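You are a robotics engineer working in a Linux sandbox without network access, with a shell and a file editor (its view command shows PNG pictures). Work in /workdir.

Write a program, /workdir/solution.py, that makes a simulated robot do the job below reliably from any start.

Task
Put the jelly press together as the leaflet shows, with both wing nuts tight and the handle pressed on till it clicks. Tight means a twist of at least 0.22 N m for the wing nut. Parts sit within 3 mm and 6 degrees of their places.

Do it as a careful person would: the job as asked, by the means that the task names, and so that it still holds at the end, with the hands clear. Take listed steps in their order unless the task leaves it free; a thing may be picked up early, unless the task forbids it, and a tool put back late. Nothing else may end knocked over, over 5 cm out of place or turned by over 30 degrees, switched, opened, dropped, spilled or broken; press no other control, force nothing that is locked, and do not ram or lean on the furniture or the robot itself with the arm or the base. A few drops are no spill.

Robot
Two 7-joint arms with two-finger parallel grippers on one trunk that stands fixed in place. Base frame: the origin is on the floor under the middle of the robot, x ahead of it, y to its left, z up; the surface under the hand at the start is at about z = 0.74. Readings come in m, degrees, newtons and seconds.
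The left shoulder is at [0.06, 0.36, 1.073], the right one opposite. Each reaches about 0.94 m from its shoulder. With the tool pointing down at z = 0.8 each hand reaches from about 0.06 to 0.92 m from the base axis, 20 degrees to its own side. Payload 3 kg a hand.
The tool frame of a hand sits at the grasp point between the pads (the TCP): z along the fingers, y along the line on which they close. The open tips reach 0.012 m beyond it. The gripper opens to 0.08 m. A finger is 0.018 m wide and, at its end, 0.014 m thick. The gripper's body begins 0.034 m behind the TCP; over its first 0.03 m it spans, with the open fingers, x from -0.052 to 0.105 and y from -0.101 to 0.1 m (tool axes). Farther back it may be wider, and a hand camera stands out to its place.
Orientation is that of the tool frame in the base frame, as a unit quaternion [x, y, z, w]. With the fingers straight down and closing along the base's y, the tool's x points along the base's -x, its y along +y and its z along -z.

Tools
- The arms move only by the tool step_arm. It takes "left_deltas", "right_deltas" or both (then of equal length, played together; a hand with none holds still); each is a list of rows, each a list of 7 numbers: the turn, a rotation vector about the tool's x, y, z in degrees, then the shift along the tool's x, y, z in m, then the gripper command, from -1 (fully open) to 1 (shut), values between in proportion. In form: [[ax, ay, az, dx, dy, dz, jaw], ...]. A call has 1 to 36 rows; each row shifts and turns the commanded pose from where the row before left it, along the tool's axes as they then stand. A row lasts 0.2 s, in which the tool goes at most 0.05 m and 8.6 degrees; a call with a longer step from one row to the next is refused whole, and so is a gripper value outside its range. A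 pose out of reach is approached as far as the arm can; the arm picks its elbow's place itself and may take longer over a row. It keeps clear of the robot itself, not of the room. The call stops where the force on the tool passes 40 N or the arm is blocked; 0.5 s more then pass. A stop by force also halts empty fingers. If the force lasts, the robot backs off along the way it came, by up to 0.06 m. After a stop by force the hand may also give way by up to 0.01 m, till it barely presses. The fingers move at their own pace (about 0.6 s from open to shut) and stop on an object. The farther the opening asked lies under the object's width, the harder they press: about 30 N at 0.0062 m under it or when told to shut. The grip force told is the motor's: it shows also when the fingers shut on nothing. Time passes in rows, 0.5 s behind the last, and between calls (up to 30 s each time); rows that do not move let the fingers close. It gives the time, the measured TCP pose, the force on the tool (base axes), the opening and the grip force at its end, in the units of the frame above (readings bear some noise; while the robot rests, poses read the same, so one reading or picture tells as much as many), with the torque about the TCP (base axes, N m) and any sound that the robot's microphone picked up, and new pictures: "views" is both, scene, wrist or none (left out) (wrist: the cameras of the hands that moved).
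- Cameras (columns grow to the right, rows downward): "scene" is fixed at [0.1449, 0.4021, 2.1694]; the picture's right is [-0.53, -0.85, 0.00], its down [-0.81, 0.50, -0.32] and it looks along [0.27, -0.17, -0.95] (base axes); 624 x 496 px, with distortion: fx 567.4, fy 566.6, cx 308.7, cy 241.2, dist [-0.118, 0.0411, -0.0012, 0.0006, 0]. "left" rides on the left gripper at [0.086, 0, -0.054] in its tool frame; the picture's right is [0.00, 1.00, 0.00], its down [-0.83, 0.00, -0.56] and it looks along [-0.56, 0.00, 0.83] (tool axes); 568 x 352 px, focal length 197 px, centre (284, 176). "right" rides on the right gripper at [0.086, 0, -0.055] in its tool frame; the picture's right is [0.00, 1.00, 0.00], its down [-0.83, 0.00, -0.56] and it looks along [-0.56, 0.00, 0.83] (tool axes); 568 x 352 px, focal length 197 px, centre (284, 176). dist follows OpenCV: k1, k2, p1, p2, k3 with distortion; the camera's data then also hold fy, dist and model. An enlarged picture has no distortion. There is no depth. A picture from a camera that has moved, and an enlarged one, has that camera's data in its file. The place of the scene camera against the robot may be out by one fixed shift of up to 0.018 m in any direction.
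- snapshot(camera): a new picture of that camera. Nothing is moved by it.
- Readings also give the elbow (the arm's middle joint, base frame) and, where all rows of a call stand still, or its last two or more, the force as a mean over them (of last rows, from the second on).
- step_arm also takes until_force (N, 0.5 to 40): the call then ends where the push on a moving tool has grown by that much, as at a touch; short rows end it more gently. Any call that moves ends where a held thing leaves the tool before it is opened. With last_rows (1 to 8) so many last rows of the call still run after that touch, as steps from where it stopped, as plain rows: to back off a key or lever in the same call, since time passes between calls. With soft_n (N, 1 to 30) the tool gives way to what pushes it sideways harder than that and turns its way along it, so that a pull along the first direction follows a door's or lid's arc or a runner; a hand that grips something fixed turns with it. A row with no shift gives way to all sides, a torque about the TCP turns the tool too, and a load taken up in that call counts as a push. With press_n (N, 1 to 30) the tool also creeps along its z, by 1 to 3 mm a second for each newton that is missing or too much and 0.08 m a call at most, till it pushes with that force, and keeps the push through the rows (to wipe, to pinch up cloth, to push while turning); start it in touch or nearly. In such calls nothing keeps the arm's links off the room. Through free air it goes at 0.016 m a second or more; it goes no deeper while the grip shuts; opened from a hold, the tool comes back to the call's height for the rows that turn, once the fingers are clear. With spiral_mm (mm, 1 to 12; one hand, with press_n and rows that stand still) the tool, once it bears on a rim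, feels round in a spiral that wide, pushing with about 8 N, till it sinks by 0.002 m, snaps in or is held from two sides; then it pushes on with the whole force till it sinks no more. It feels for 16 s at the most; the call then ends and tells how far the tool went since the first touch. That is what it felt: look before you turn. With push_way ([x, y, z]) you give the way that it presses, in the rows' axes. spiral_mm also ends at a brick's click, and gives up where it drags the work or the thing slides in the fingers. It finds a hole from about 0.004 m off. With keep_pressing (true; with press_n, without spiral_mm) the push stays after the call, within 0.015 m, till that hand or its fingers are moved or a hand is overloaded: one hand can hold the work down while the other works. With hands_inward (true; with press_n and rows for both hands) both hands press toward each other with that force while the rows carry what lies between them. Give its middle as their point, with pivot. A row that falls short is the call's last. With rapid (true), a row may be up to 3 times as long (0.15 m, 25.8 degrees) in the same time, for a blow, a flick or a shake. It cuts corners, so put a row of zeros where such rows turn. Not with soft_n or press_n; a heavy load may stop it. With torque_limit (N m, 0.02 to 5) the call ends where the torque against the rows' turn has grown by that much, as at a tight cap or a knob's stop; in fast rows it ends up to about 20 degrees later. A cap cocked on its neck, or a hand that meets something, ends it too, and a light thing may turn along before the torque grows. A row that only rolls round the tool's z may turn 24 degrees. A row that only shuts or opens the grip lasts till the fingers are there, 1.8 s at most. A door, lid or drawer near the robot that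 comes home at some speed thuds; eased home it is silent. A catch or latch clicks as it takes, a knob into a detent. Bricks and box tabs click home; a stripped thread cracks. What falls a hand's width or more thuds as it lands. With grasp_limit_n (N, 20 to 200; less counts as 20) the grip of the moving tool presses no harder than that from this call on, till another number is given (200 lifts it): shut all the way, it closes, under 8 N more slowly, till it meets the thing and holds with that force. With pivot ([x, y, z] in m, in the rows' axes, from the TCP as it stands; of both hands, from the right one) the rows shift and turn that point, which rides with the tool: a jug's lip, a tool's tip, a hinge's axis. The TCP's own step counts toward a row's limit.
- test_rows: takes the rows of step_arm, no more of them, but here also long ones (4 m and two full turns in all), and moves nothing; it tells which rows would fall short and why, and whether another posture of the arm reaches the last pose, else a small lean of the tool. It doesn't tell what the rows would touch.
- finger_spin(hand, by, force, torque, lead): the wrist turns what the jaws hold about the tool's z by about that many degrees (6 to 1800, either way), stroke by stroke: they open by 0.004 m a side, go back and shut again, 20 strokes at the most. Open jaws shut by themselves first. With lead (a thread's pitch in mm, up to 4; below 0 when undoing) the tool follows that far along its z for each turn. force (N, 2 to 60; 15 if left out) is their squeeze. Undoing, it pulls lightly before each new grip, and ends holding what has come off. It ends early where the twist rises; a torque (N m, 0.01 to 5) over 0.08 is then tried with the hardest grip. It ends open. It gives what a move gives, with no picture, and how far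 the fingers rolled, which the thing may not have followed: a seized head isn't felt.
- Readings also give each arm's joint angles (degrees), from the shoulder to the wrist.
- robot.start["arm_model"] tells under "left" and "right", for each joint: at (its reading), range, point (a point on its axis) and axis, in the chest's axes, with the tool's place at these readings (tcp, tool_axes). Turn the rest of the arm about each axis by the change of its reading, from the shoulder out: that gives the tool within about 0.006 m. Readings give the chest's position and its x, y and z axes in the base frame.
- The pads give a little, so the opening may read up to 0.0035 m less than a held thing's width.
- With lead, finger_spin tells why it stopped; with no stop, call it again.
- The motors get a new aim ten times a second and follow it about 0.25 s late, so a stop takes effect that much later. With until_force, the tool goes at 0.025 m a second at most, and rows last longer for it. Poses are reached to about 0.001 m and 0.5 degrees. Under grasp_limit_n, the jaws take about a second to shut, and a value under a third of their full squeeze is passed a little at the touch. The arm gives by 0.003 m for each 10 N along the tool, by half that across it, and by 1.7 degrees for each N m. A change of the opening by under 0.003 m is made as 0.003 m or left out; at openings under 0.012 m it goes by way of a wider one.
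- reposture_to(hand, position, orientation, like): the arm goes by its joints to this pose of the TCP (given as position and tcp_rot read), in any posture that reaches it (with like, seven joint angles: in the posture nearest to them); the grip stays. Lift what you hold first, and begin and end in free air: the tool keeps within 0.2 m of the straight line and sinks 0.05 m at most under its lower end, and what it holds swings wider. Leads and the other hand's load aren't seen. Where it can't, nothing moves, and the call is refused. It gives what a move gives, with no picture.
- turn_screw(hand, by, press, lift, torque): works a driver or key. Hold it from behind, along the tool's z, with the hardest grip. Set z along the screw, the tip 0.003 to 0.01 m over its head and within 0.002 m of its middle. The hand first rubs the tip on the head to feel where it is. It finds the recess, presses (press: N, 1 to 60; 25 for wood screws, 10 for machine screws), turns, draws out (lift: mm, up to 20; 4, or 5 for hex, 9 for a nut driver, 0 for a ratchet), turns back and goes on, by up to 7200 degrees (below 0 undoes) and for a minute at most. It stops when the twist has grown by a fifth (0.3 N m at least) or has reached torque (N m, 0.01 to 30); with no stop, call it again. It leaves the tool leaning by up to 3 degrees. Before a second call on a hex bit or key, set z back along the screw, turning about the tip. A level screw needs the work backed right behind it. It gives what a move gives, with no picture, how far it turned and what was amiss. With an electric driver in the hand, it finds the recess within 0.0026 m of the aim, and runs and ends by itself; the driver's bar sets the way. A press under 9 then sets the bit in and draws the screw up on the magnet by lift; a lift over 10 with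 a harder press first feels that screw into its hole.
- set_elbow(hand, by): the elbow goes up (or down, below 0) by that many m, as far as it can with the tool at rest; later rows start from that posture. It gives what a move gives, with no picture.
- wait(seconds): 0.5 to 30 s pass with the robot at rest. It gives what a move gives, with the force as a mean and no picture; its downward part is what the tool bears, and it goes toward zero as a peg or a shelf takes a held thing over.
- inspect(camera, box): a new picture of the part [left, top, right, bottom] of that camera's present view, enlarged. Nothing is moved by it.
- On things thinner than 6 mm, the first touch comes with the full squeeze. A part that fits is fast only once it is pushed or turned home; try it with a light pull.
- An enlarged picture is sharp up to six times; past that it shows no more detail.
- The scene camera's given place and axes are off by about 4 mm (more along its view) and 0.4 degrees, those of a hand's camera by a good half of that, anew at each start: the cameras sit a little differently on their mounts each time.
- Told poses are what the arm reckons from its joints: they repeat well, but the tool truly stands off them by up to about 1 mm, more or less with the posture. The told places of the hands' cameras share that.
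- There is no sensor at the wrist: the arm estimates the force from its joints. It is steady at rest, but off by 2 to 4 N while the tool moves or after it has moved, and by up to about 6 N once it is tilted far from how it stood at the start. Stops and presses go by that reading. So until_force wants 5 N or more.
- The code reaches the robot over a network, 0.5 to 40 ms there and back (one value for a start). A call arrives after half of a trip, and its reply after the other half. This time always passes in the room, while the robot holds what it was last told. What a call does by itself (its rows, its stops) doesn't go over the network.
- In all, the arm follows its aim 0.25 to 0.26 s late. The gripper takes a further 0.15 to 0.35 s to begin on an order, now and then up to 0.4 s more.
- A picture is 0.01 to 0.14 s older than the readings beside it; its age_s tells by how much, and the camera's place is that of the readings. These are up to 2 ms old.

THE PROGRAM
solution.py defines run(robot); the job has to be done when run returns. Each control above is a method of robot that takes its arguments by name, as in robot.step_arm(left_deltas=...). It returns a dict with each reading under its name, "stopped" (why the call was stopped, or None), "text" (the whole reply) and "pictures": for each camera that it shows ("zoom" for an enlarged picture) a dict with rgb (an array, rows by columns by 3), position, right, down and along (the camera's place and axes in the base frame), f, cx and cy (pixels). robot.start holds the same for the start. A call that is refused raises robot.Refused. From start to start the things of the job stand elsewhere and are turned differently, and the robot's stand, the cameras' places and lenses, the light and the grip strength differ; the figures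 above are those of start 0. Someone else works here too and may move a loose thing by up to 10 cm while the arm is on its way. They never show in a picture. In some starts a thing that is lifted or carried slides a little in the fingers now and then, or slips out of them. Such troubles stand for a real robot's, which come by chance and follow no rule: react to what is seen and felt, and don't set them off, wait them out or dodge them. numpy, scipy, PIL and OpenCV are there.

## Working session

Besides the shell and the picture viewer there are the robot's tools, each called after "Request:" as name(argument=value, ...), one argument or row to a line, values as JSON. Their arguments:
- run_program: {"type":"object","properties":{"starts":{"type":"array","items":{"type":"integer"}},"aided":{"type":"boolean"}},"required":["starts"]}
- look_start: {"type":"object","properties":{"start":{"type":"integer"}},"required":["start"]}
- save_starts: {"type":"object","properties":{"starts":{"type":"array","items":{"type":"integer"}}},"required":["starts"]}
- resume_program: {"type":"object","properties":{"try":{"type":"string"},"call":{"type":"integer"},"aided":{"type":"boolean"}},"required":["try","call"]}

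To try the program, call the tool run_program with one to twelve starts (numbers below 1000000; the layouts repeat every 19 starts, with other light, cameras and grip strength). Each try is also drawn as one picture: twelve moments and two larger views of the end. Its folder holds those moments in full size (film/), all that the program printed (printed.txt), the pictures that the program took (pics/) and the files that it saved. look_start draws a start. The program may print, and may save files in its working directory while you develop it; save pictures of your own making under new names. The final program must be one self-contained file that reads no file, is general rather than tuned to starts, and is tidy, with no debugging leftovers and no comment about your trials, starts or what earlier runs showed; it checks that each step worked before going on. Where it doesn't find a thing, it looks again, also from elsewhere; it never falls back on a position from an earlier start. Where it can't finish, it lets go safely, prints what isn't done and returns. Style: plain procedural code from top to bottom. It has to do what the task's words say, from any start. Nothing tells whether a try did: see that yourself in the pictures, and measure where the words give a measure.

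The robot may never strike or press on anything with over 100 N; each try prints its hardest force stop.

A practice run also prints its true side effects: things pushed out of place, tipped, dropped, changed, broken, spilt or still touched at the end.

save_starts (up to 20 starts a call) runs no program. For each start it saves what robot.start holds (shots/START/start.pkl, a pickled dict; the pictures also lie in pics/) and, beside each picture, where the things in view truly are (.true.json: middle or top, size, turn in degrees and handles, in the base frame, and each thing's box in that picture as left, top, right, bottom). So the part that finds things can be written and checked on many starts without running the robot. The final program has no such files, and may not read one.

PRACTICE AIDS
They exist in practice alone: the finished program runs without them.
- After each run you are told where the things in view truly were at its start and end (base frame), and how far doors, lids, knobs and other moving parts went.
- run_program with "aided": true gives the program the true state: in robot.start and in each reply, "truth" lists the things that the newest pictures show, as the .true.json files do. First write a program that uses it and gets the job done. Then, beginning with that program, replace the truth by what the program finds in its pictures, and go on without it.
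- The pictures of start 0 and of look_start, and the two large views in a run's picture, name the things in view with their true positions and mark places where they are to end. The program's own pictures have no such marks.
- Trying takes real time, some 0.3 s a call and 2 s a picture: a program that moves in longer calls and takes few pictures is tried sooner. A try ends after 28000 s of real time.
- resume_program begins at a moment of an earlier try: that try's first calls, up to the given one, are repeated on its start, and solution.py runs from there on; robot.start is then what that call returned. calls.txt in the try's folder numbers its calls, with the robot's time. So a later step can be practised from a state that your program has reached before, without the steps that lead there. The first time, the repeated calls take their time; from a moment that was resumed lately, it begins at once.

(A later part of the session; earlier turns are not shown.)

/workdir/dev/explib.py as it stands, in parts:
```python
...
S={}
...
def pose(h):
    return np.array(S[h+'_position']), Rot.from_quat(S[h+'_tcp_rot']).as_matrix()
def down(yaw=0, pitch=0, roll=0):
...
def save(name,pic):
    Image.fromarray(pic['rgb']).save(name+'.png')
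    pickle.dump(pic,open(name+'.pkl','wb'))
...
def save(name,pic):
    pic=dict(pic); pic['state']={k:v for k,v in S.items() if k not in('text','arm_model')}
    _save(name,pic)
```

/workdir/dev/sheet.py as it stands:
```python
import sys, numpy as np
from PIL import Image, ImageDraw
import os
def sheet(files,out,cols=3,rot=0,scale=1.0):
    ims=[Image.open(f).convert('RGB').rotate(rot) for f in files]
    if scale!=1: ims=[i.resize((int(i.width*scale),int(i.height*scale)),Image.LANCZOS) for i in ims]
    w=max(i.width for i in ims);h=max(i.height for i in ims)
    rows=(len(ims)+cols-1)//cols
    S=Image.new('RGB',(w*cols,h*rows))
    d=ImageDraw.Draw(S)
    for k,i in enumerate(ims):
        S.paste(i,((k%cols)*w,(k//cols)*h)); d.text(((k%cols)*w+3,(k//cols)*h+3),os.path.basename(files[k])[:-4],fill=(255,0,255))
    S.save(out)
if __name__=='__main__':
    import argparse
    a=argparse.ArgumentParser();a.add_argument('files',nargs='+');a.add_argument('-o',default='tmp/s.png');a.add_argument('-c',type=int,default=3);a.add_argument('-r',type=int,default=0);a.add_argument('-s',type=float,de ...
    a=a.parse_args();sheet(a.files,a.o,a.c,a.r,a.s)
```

View /workdir/tmp/s.png

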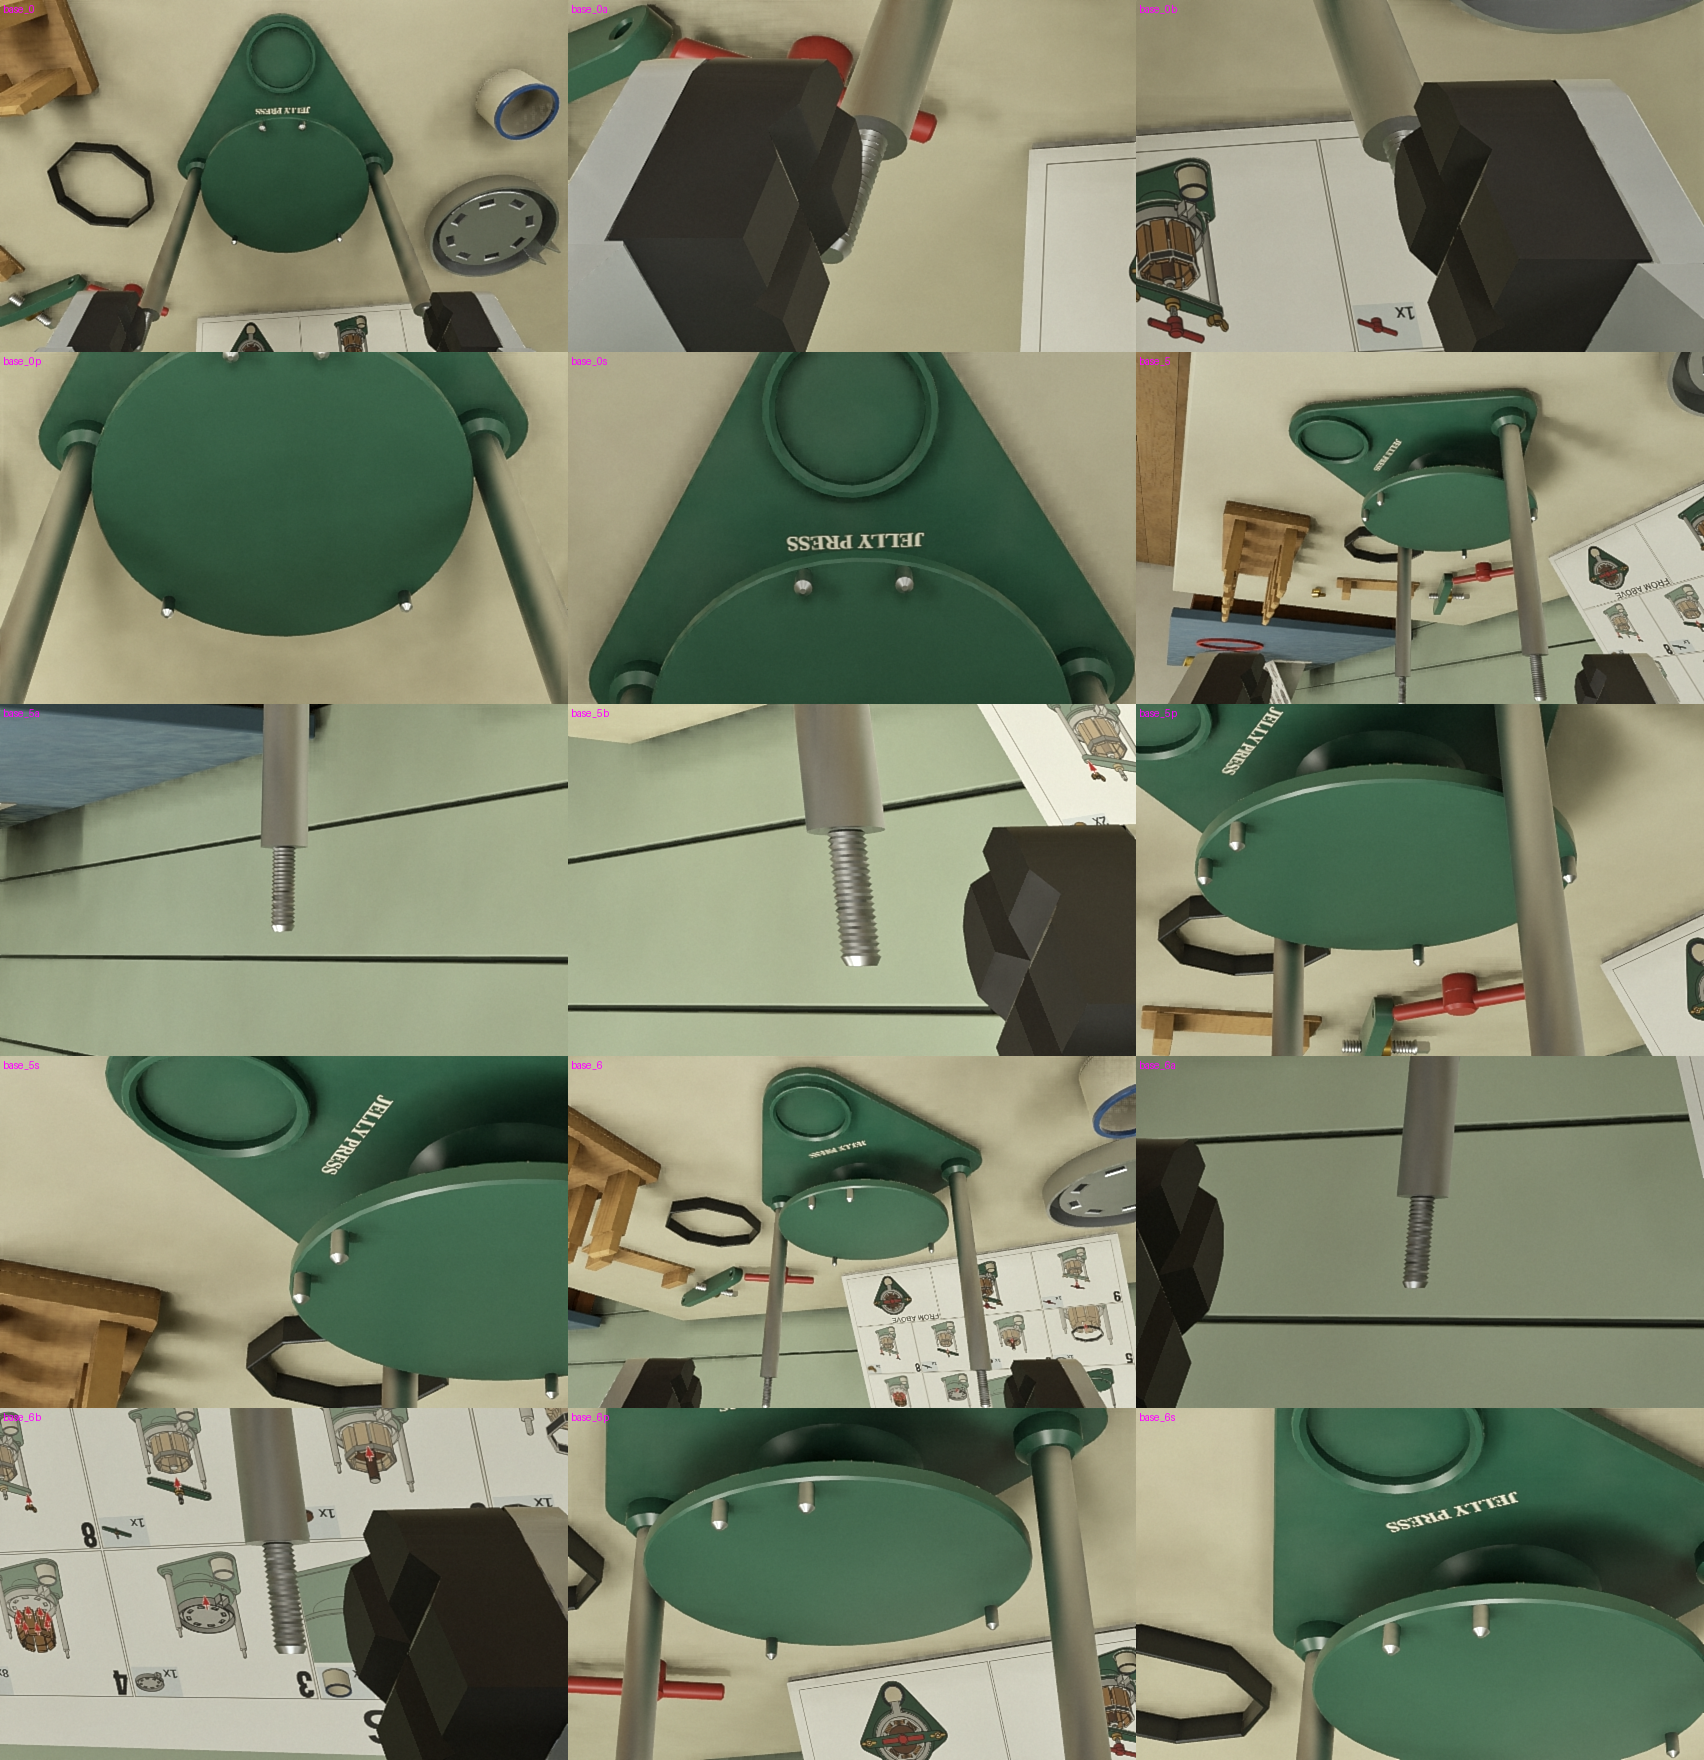

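```bash
cd /workdir; mkdir -p parts; cat > parts/a_head.py <<'E'
"""Puts the jelly press together: cup, pan, staves, hoop, ram, beam, wing nuts, handle."""
import math
from types import SimpleNamespace

import cv2
import numpy as np
from scipy.spatial import ConvexHull
from scipy.spatial.transform import Rotation

MM = 0.001


# ---------------------------------------------------------------- poses (4 x 4 matrices)

def shift(x=0.0, y=0.0, z=0.0):
    pose = np.eye(4)
    pose[:3, 3] = x, y, z
    return pose


def turn(x=0.0, y=0.0, z=0.0):
    """A turn by a rotation vector in degrees."""
    pose = np.eye(4)
    pose[:3, :3] = cv2.Rodrigues(np.radians([x, y, z]))[0]
    return pose


def inverse(pose):
    result = np.eye(4)
    result[:3, :3] = pose[:3, :3].T
    result[:3, 3] = -pose[:3, :3].T @ pose[:3, 3]
    return result


def apply(pose, points):
    return np.asarray(points) @ pose[:3, :3].T + pose[:3, 3]


def to_pose(twist):
    """The pose of six numbers: shift in m, rotation vector in degrees."""
    return shift(*twist[:3]) @ turn(*twist[3:])


def to_twist(pose):
    return np.r_[pose[:3, 3], np.degrees(Rotation.from_matrix(pose[:3, :3]).as_rotvec())]


def apart(first, second):
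    """Distance (m) and angle (degrees) between two poses."""
    twist = to_twist(inverse(first) @ second)
    return np.linalg.norm(twist[:3]), np.linalg.norm(twist[3:])


def heading(vector):
    return math.degrees(math.atan2(vector[1], vector[0]))


def tilt(pose):
    """How far the z axis of a pose leans from straight up, in degrees."""
    return math.degrees(math.acos(np.clip(pose[2, 2], -1, 1)))


# ---------------------------------------------------------------- shapes (sizes in mm)

def loft(rings, colour, pose=np.eye(4), hollow=False):
    """A solid through rings of equally many corners. A hollow one joins its last ring to its first."""
    rings = np.array(rings, float)
    count, corners = rings.shape[:2]
    index = np.arange(count * corners).reshape(count, corners)
    lower = index if hollow else index[:-1]
    upper = np.roll(index, -1, 0)[:len(lower)]
    lower_next, upper_next = np.roll(lower, -1, 1), np.roll(upper, -1, 1)
    faces = [np.stack(face, -1).reshape(-1, 3) for face in ((lower, lower_next, upper_next), (lower, upper_next, upper))]
    if not hollow:
        fan = np.array([[0, k, k + 1] for k in range(1, corners - 1)])
        faces += [index[0][fan[:, ::-1]], index[-1][fan]]
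    return apply(pose, rings.reshape(-1, 3) * MM), np.vstack(faces), colour


def circle(radius, x=0.0, y=0.0, sides=48):
    angles = (np.arange(sides) + 0.5) * 2 * np.pi / sides
    return np.c_[x + radius * np.cos(angles), y + radius * np.sin(angles)]


def ring_at(outline, z):
    return np.c_[outline, np.full(len(outline), z)]


def lathe(profile, colour, pose=np.eye(4), sides=48, hollow=False):
    """A round solid of (radius, height) pairs."""
    return loft([ring_at(circle(radius, sides=sides), z) for radius, z in profile], colour, pose, hollow)


def block(profile, colour, pose=np.eye(4), hollow=False):
    """A square-edged solid of (half length, half width, height) triples."""
    return loft([[(x, -y, z), (x, y, z), (-x, y, z), (-x, -y, z)] for x, y, z in profile], colour, pose, hollow)


def slab(discs, profile, colour, pose=np.eye(4)):
    """A plate round some (radius, x, y) discs, of (inset, height) pairs."""
    def outline(inset):
        return np.vstack([circle(radius - inset, x, y, 40) for radius, x, y in discs])
    corners = ConvexHull(outline(0)).vertices
    return loft([ring_at(outline(inset)[corners], z) for inset, z in profile], colour, pose)


def mesh(*solids):
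    """Joins solids, and lists the edges that can show in a picture with the faces on both their sides."""
    starts = np.cumsum([0] + [len(solid[0]) for solid in solids])
    points = np.vstack([solid[0] for solid in solids])
    faces = np.vstack([solid[1] + start for solid, start in zip(solids, starts)])
    colours = np.concatenate([[solid[2]] * len(solid[1]) for solid in solids])
    normals = np.cross(points[faces[:, 1]] - points[faces[:, 0]], points[faces[:, 2]] - points[faces[:, 0]])
    areas = np.linalg.norm(normals, axis=1) / 2
    normals /= 2 * areas[:, None] + 1e-18
    sides = np.sort(np.stack([faces, np.roll(faces, -1, 1)], -1).reshape(-1, 2), 1)
    order = np.lexsort(sides.T)
    edges, beside = sides[order[::2]], (order // 3).reshape(-1, 2)
    bend = np.sum(normals[beside[:, 0]] * normals[beside[:, 1]], 1)
    real = bend < 0.9999
    return SimpleNamespace(points=points, faces=faces, colours=colours, normals=normals, areas=areas,
                           edges=edges[real], beside=beside[real], sharp=bend[real] < 0.85)
E
cat > dev/fitlib.py <<'E'
import sys, pickle, glob, os
sys.path.insert(0,'/workdir/parts')
from a_head import *
from PIL import Image

def finger_mesh(width):
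    w=width*500
    solids=[]
    for a in (0,180):
        rings=[[(x,y0,z),(x,y1,z),(-x,y1,z),(-x,y0,z)] for x,y0,y1,z in ((12,w+11,w+28,-36),(11,w+9,w+26,-24),(10,w-1,w+15,-8.5),(10,w-1,w+15,13))]
        solids.append(loft(rings,'dark',turn(z=a)))
    solids.append(block([(20,101,-100),(20,101,-33)],'dark'))
    return mesh(*solids)

def load(path,hand):
    p=pickle.load(open(path,'rb'))
    cam=np.eye(4); A=np.c_[p['right'],p['down'],p['along']]; U,_,Vt=np.linalg.svd(A); cam[:3,:3]=U@Vt; cam[:3,3]=p['position']
    st=p['state']; tool=np.eye(4); tool[:3,:3]=Rotation.from_quat(st[hand+'_tcp_rot']).as_matrix(); tool[:3,3]=st[hand+'_position']
    f=finger_mesh(st[hand+'_width'])
    img=cv2.GaussianBlur(p['rgb'].astype(np.float32),(0,0),0.8)
    return SimpleNamespace(rgb=p['rgb'],img=img,cam=cam,f=p['f'],c=np.array([p['cx'],p['cy']])-0.5,tool=tool,hide=apply(tool,f.points)[f.faces],name=os.path.basename(path)[:-4],hand=hand,state=st)

def project(v,P,cam=None):
    q=apply(inverse(v.cam if cam is None else cam),P)
    return q[...,:2]/np.maximum(q[...,2:],1e-4)*v.f+v.c

def hidden(eye,P,tris):
    t=tris-eye
    det=np.linalg.det(t); t=t[det<-1e-13]
    if not len(t): return np.zeros(len(P),bool)
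    inv=np.linalg.inv(t).astype(np.float32)
    d=(P-eye); d=(d*(1-0.0004/np.linalg.norm(d,axis=1,keepdims=True))).astype(np.float32)
    a,b,c=d@inv[:,:,0].T,d@inv[:,:,1].T,d@inv[:,:,2].T
    return ((a>0)&(b>0)&(c>0)&(a+b+c>1)).any(1)

def samples(m,T,v,cam,spacing=5,extra=None):
    eye=apply(inverse(T),cam[:3,3])
    front=np.sum((eye-m.points[m.faces[:,0]])*m.normals,1)>0
    f0,f1=front[m.beside].T
    idx=np.nonzero((f0!=f1)|(f0&f1&m.sharp))[0]
    W=apply(T,m.points); uv=project(v,W,cam); z=apply(inverse(cam),W)[:,2]
    e=m.edges[idx]; ok=(z[e]>0.01).all(1); idx=idx[ok]; e=e[ok]
    L=np.linalg.norm(uv[e[:,1]]-uv[e[:,0]],axis=1); cs=np.r_[0,np.cumsum(L)]
    s=np.arange(spacing/2,cs[-1],spacing); k=np.searchsorted(cs,s)-1; t=(s-cs[k])/L[k]
    e=e[k]; P=W[e[:,0]]*(1-t[:,None])+W[e[:,1]]*t[:,None]
    d=uv[e[:,1]]-uv[e[:,0]]; n=np.c_[d[:,1],-d[:,0]]/L[k,None]
    p=project(v,P,cam); h,w=v.rgb.shape[:2]
    ok=(p[:,0]>3)&(p[:,0]<w-4)&(p[:,1]>3)&(p[:,1]<h-4)
    e,t,P,n,p=e[ok],t[ok],P[ok],n[ok],p[ok]
    tris=[W[m.faces],v.hide]+([extra] if extra is not None else [])
    ok=~hidden(cam[:3,3],P,np.vstack(tris))
    return e[ok],t[ok],n[ok],p[ok]

def peaks(v,p,n,reach):
    s=np.arange(-reach-1,reach+1.01,0.5)
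    tg=np.c_[-n[:,1],n[:,0]]
    prof=0
    for t in (-1.5,0,1.5):
        xy=(p[:,None]+s[None,:,None]*n[:,None]+t*tg[:,None]).astype(np.float32)
        prof=prof+cv2.remap(v.img,xy,None,cv2.INTER_LINEAR,borderMode=cv2.BORDER_REPLICATE)/3
    g=np.linalg.norm(prof[:,2:]-prof[:,:-2],axis=2)
    a,b,c=g[:,:-2],g[:,1:-1],g[:,2:]
    pk=(b>a)&(b>=c)
    pos=s[2:-2]+0.25*(a-c)/np.minimum(a-2*b+c,-1e-6)
    return np.where(pk,pos,0),np.where(pk,b,0)

def associate(pos,st,r,sig):
    w=np.clip(st-2.0,0,15)/15*np.exp(-0.5*((pos-r[:,None])/sig)**2)
    tot=w.sum(1)
    return (w*pos).sum(1)/(tot+1e-9), tot/(tot+0.15)

def fit_dims(build,dims,free,T,views,he=None,sigs=(6,4,3,2,1.5,1,1),fit_he=True,extra=None,pose_sig=(1,1,1,90,90,90),view_sig=(0.0003,0.04),spacing=5,verbose=True):
    """dims: dict; T: object pose; he: twist on the camera (right multiplied)"""
    dims=dict(dims); he=np.zeros(6) if he is None else he.copy(); nv=len(views); nd=len(free)
    dv=np.zeros((nv,6)); dT=np.zeros(6); T0=T; he0=he.copy()
    for sig in sigs:
        m=build(dims); T=T0@to_pose(dT)
        dP=[(build({**dims,k:dims[k]+0.02}).points-m.points)/0.02 for k in free]
        data=[]
        for i,v in enumerate(views):
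            cam=v.cam@to_pose(he)@to_pose(dv[i])
            e,t,n,p=samples(m,T,v,cam,spacing,extra)
            if len(e)<5: continue
            lin=lambda X:X[e[:,0]]*(1-t[:,None])+X[e[:,1]]*t[:,None]
            P=lin(m.points)
            pos,st=peaks(v,p,n,max(3,3*sig))
            off=lambda P_,T_,c_:np.sum((project(v,apply(T_,P_),c_)-p)*n,1)
            J=np.zeros((len(P),nd+12+6*nv))
            for k in range(nd): J[:,k]=off(P+0.01*lin(dP[k]),T,cam)/0.01
            for k in range(6):
                d=np.zeros(6); d[k]=1e-5 if k<3 else 1e-3
                J[:,nd+k]=off(P,T@to_pose(d),cam)/d[k]
                J[:,nd+6+k]=J[:,nd+12+6*i+k]=off(P,T,cam@to_pose(d))/d[k]
            data.append((J,pos,st))
        J=np.vstack([d[0] for d in data]); pos=np.vstack([d[1] for d in data]); st=np.vstack([d[2] for d in data])
        hs=[0.002]*3+[0.25]*3 if fit_he else [1e-7]*3+[1e-5]*3
        sg=np.r_[[2.0]*nd,pose_sig,hs,([view_sig[0]]*3+[view_sig[1]]*3)*nv]
        cur=np.r_[np.zeros(nd),dT,he-(0 if fit_he else he0),dv.ravel()]
        x=np.zeros(J.shape[1])
        for it in range(8):
            tg,w=associate(pos,st,J@x,sig); w=w/(sig**2*6)
            H=(J.T*w)@J+np.diag(1/sg**2)
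            x=np.linalg.solve(H,(J.T*w)@tg-cur/sg**2)
        for k,key in enumerate(free): dims[key]+=x[k]
        dT+=x[nd:nd+6]; he+=x[nd+6:nd+12]; dv+=x[nd+12:].reshape(nv,6)
    sd=np.sqrt(np.diag(np.linalg.inv(H)))
    T=T0@to_pose(dT)
    if verbose:
        print('  '.join(f'{k}={dims[k]:.2f}({sd[i]:.2f})' for i,k in enumerate(free)))
        print('inl',round(float(np.mean(w)*sig**2*6),2),'pose',np.round(to_twist(T)*[1e3,1e3,1e3,1,1,1],2),'he',np.round(he*[1e3,1e3,1e3,1,1,1],2))
        print('view dev mm',np.round(np.linalg.norm(dv[:,:3],axis=1)*1e3,2))
    return dims,T,he,dv

def overlay(m,T,views,he,dv=None,out='/workdir/tmp/s.png',cols=3,extra=None,scale=1):
    ims=[]
    for i,v in enumerate(views):
        cam=v.cam@to_pose(he)@(to_pose(dv[i]) if dv is not None else np.eye(4))
        im=cv2.resize(v.rgb,None,fx=scale,fy=scale,interpolation=cv2.INTER_CUBIC) if scale!=1 else v.rgb.copy()
        e,t,n,p=samples(m,T,v,cam,4,extra)
        for q in p:
            x,y=int(round((q[0]+.5)*scale-.5)),int(round((q[1]+.5)*scale-.5)); im[y,x]=(255,0,255)
            if scale>1: im[y:y+2,x:x+2]=(255,0,255)
        cv2.putText(im,v.name,(3,12),0,0.4,(255,0,255)); ims.append(im)
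    h,w=ims[0].shape[:2]; rows=(len(ims)+cols-1)//cols; S=np.zeros((rows*h,cols*w,3),np.uint8)
    for k,im in enumerate(ims): S[k//cols*h:k//cols*h+h,k%cols*w:k%cols*w+w]=im[:h,:w]
    Image.fromarray(S).save(out)
E
cat > dev/m_base.py <<'E'
from fitlib import *
def build(d):
    d=SimpleNamespace(**d)
    s=[slab([(24,96,0),(24,-96,0),(38,0,-118),(78,0,0)],[(0,0),(0,d.pt-1),(1,d.pt)],'green')]
    pts=s[0][0]
    # move the outline by its discs
    ref=np.array([(96,0),(-96,0),(0,-118),(0,0)])*MM; rad=np.array([24,24,38,78])*MM
    k=np.argmin(np.abs(np.linalg.norm(pts[:,None,:2]-ref,axis=2)-rad+0.0005),1)
    new=np.array([(d.px,0),(-d.px,0),(0,-d.sy),(0,0)])*MM; nr=np.array([d.r1,d.r1,d.r2,d.r3])*MM
    u=pts[:,:2]-ref[k]; l=np.linalg.norm(u,axis=1,keepdims=True)
    pts[:,:2]=new[k]+u/l*(l+(nr-rad)[k][:,None])
    s.append(lathe([(d.so,d.pt),(d.so,d.sh),(d.si+d.sc,d.sh),(d.si,d.sh-d.sc),(d.si,d.pt)],'green',shift(y=-d.sy*MM),hollow=True))
    s.append(lathe([(d.pr,d.p0),(d.pr,d.p1-d.pc),(d.pr-d.pc,d.p1)],'green',sides=72))
    s.append(lathe([(d.ped,d.pt),(d.ped,d.p0)],'green',sides=32))
    for x in (-1,1):
        at=shift(x*d.px*MM)
        s.append(lathe([(d.cr,d.pt),(d.cr,d.ch),(d.cr2,d.ch2)],'green',at,24))
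        s.append(lathe([(d.postr,d.ch2),(d.postr,d.shz)],'steel',at,24))
        s.append(lathe([(d.str,d.shz),(d.str,d.top-d.tc),(d.str-d.tc,d.top)],'steel',at,24))
        for px,py in ((d.ax,-d.ay),(d.bx,d.by)):
            s.append(lathe([(d.pinr,d.p1),(d.pinr,d.pinz),(d.pint,d.pinz2)],'steel',shift(x*px*MM,py*MM),16))
    return mesh(*s)
D=dict(pt=10,px=96,sy=118,r1=24,r2=38,r3=78,so=32,sh=16,si=28,sc=1.5,pr=83,p0=54,p1=60,pc=1,ped=32,cr=13,ch=16,cr2=10,ch2=19,postr=8,shz=196,str=4,top=224,tc=1,ax=18,ay=76.5,bx=55,by=55,pinr=3,pinz=70,pint=1,pinz2=72)
if __name__=='__main__':
    V=[load(f,'left') for f in sorted(glob.glob('/workdir/runs/007_start4/base_*.pkl'))]
    T=shift(0.6015,0.081,0.74)@turn(z=-88)
    wide=[v for v in V if len(v.name)==6]
    d,T,he,dv=fit_dims(build,D,['pt','px','sy','r1','r2','pr','p1','shz'],T,wide,sigs=(5,4,3,3,2,2),pose_sig=(1,1,1e-5,1e-3,1e-3,90))
    overlay(build(d),T,wide,he,dv)
    pickle.dump((d,T,he),open('/workdir/tmp/base.pkl','wb'))
E
cd dev; time python3 m_base.py
```

```text
pt=9.08(0.39)  px=95.64(0.31)  sy=118.68(0.42)  r1=24.91(0.30)  r2=38.58(0.30)  pr=83.59(0.25)  p1=62.67(0.38)  shz=198.14(0.60)
inl 0.85 pose [600.92  80.04 740.     0.     0.   -87.99] he [-0.64 -3.01 -0.69 -0.15  0.12 -0.19]
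view dev mm [0.22 0.08 0.12 0.16 0.16 0.16 0.23]
real	0m2.179s
user	0m2.726s
sys	0m0.471s
```

View /workdir/tmp/s.png

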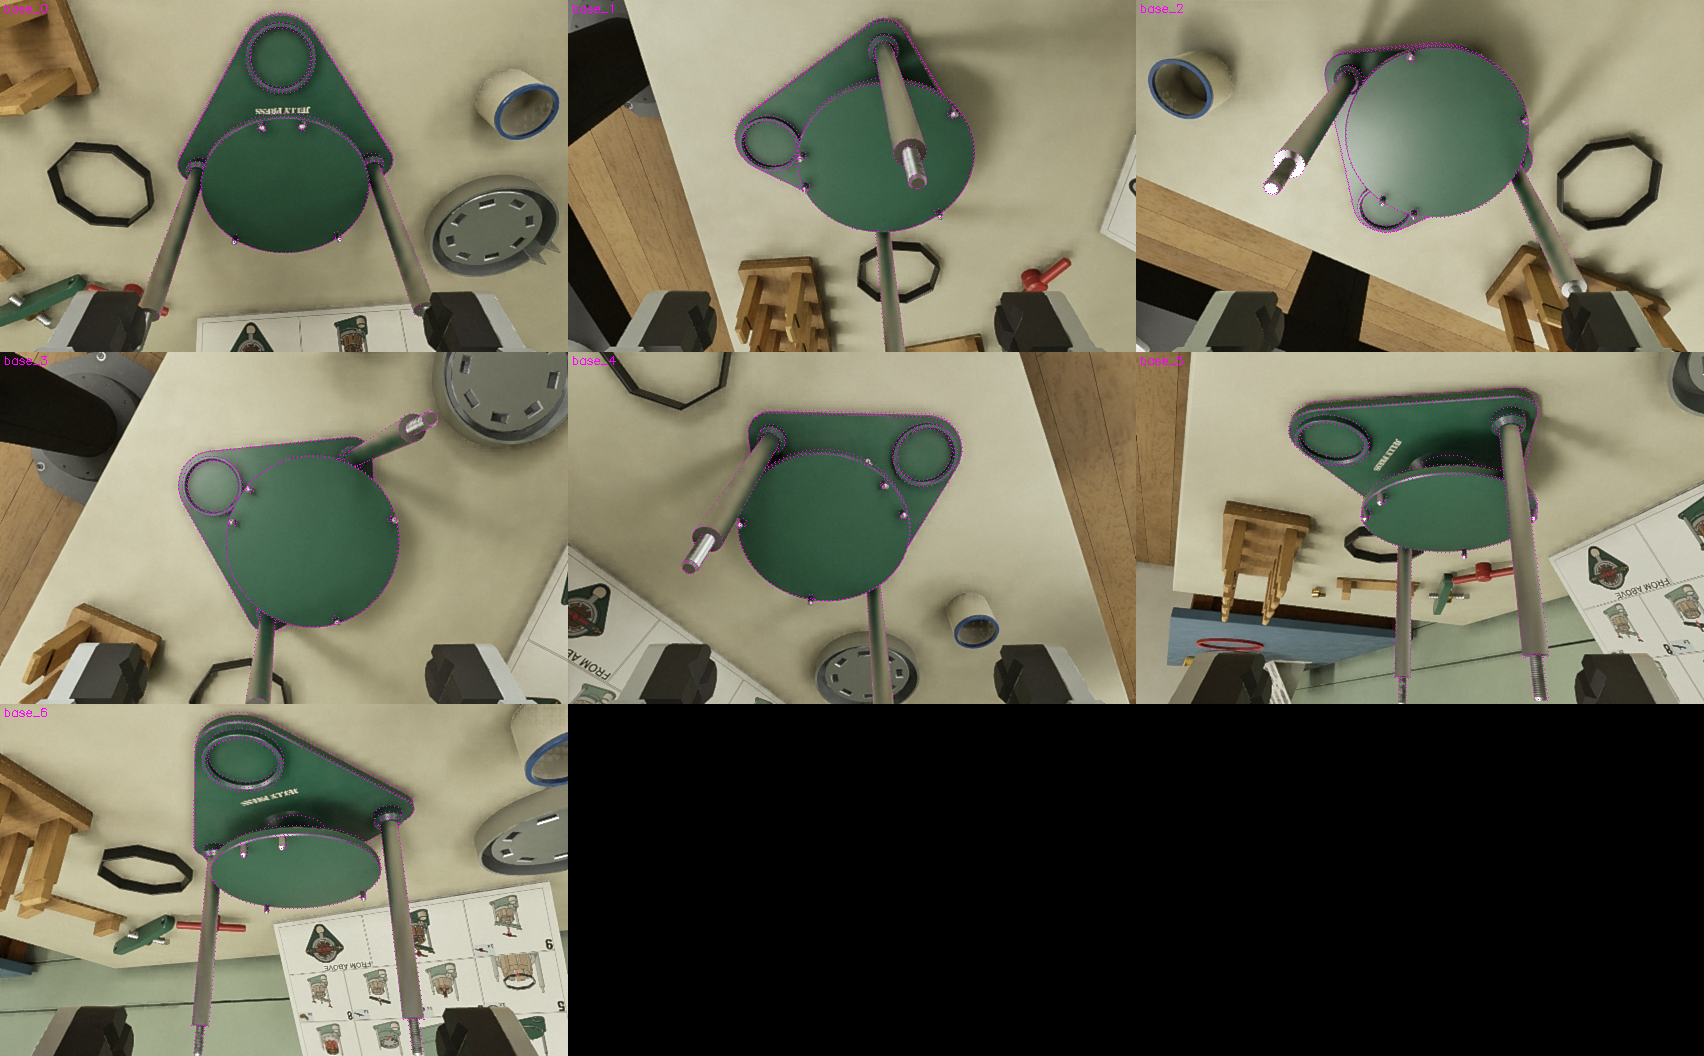

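```bash
cd /workdir/dev; cat > t1.py <<'E'
from m_base import *
V=[load(f,'left') for f in sorted(glob.glob('/workdir/runs/007_start4/base_*.pkl'))]
d,T,he=pickle.load(open('/workdir/tmp/base.pkl','rb'))
d['p0']=d['p1']-6; d['pinz']=d['p1']+10; d['pinz2']=d['p1']+12; d['top']=225
d,T,he,dv=fit_dims(build,d,[k for k in d if k!='r3'],T,V,he,sigs=(6,4,3,3,2,2,1.5,1.2,1,1,0.8),pose_sig=(1,1,1e-5,1e-3,1e-3,90),view_sig=(0.0002,0.02))
pickle.dump((d,T,he),open('/workdir/tmp/base2.pkl','wb'))
sel=[i for i,v in enumerate(V) if v.name in('base_0s','base_5p','base_5s','base_5b','base_6p','base_1a','base_1b','base_2p','base_4s')]
overlay(build(d),T,[V[i] for i in sel],he,dv[sel])
E
time python3 t1.py
```

```text
pt=7.56(0.15)  px=98.33(0.18)  sy=122.17(0.23)  r1=25.52(0.07)  r2=39.42(0.09)  so=28.35(0.07)  sh=6.37(2.00)  si=28.14(0.09)  sc=-0.02(2.00)  pr=85.88(0.16)  p0=54.86(0.13)  p1=61.24(0.13)  pc=0.00(0.03)  ped=41.62(0.15)  cr=14.53(0.07)  ch=16.69(0.21)  cr2=10.25(0.11)  ch2=20.93(0.21)  postr=8.29(0.02)  shz=201.23(0.31)  str=4.08(0.02)  top=227.93(0.35)  tc=1.06(0.03)  ax=17.75(0.05)  ay=79.55(0.15)  bx=57.68(0.11)  by=57.67(0.11)  pinr=3.05(0.03)  pinz=71.56(0.15)  pint=-1.03(0.07)  pinz2=73.55(0.16)
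inl 0.73 pose [601.89  80.4  740.     0.     0.   -87.72] he [ -1.31  -3.03 -10.39  -0.15   0.23  -0.33]
view dev mm [0.23 0.   0.22 0.25 0.28 0.19 0.09 0.08 0.07 0.31 0.19 0.03 0.13 0.2
 0.25 0.29 0.17 0.25 0.41 0.4  0.31 0.16 0.33 0.3  0.42 0.32 0.22 0.31
 0.47 0.15 0.31 0.2  0.27 0.34 0.08]
real	0m8.863s
user	0m15.883s
sys	0m0.671s
```

View /workdir/tmp/s.png

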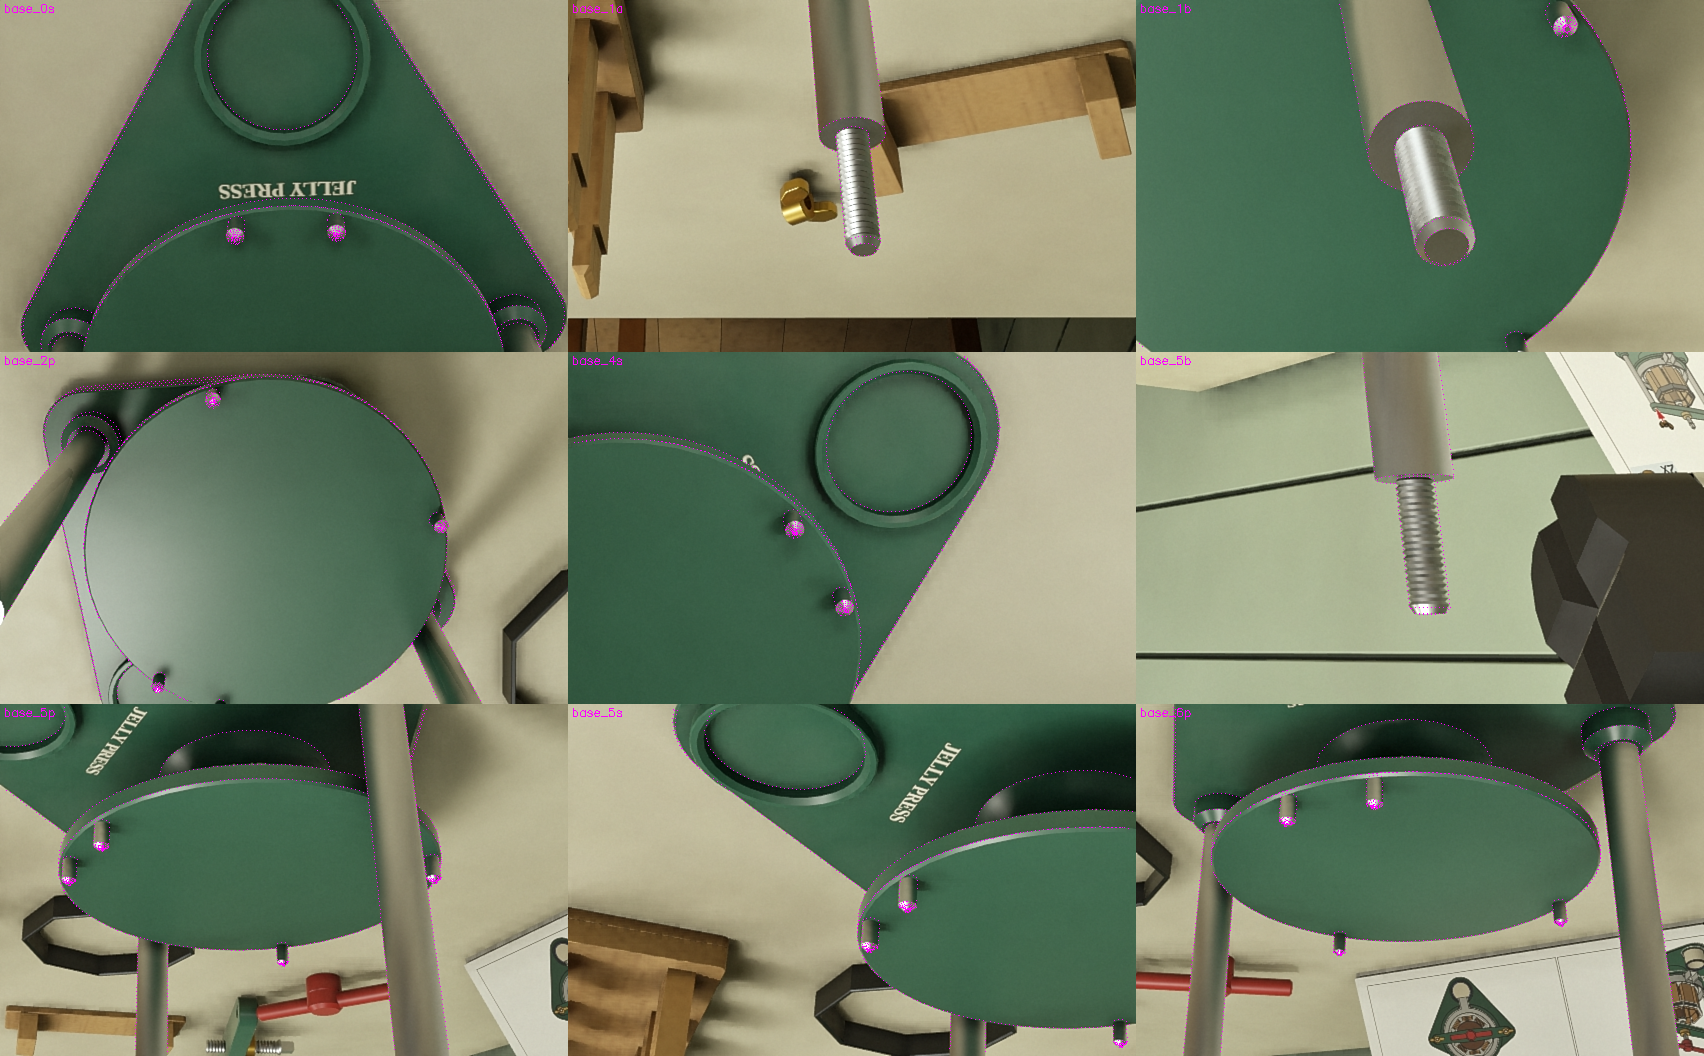

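```bash
cd /workdir/dev; cat > t1.py <<'E'
from m_base import *
V=[load(f,'left') for f in sorted(glob.glob('/workdir/runs/007_start4/base_*.pkl'))]
d,T,he=pickle.load(open('/workdir/tmp/base.pkl','rb'))
d.update(pt=10,px=95,sy=118,r1=25,r2=38,pr=83,p0=55,p1=62,pc=1,ped=40,cr=14,ch=18,cr2=10,ch2=22,shz=198,top=224,ax=17.15,ay=76.9,bx=55.7,by=55.7,pinz=72,pinz2=74.5,pint=0.8,so=32,sh=15,si=27.8,sc=2,r3=70)
d,T,he,dv=fit_dims(build,d,['pt','p1','p0','shz'],T,V,he,sigs=(6,4,3,3,2,2,1.5),pose_sig=(1,1,1e-5,1e-3,1e-3,90),view_sig=(0.0002,0.02))
d,T,he,dv=fit_dims(build,d,[k for k in d if k not in('r3','px','top','pint')],T,V,he,sigs=(2,1.5,1.2,1,1,0.8),pose_sig=(1,1,1e-5,1e-3,1e-3,90),view_sig=(0.0002,0.02))
pickle.dump((d,T,he),open('/workdir/tmp/base2.pkl','wb'))
sel=[i for i,v in enumerate(V) if v.name in('base_0s','base_5s','base_6s','base_4s')]
overlay(build(d),T,[V[i] for i in sel],he,dv[sel],cols=2,scale=1.5)
E
time python3 t1.py; cd /workdir/runs/007_start4; python3 ../../dev/sheet.py pan*.png cup_[02].png ram_2.png nut*.png -o ../../tmp/s2.png -c 3
```

```text
pt=10.07(0.09)  p1=63.25(0.07)  p0=56.06(0.12)  shz=198.04(0.08)
inl 0.81 pose [600.74  80.36 740.     0.     0.   -87.8 ] he [-1.19 -2.25  0.68 -0.08  0.22 -0.28]
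view dev mm [0.13 0.07 0.09 0.21 0.2  0.07 0.33 0.1  0.12 0.16 0.14 0.1  0.21 0.06
 0.1  0.25 0.26 0.38 0.48 0.24 0.15 0.13 0.04 0.21 0.53 0.1  0.19 0.28
 0.17 0.16 0.3  0.31 0.22 0.33 0.29]
pt=10.38(0.10)  sy=118.18(0.05)  r1=24.87(0.05)  r2=38.08(0.04)  so=31.77(0.03)  sh=16.15(0.10)  si=27.44(0.03)  sc=2.01(0.04)  pr=83.05(0.03)  p0=56.21(0.10)  p1=62.41(0.08)  pc=0.01(0.03)  ped=40.24(0.12)  cr=14.06(0.06)  ch=19.28(0.18)  cr2=9.94(0.10)  ch2=23.37(0.19)  postr=8.00(0.01)  shz=198.03(0.05)  str=3.88(0.02)  tc=0.95(0.03)  ax=17.10(0.05)  ay=77.01(0.06)  bx=55.83(0.07)  by=55.97(0.08)  pinr=2.90(0.03)  pinz=72.18(0.12)  pinz2=74.48(0.16)
inl 0.75 pose [600.76  80.33 740.     0.     0.   -87.81] he [-1.12 -2.31  0.52 -0.1   0.2  -0.28]
view dev mm [0.16 0.06 0.16 0.2  0.3  0.18 0.28 0.08 0.19 0.25 0.18 0.2  0.21 0.13
 0.2  0.39 0.34 0.4  0.42 0.37 0.3  0.13 0.17 0.21 0.47 0.19 0.29 0.28
 0.22 0.13 0.58 0.4  0.25 0.55 0.34]
real	0m10.078s
user	0m17.737s
sys	0m1.269s
```

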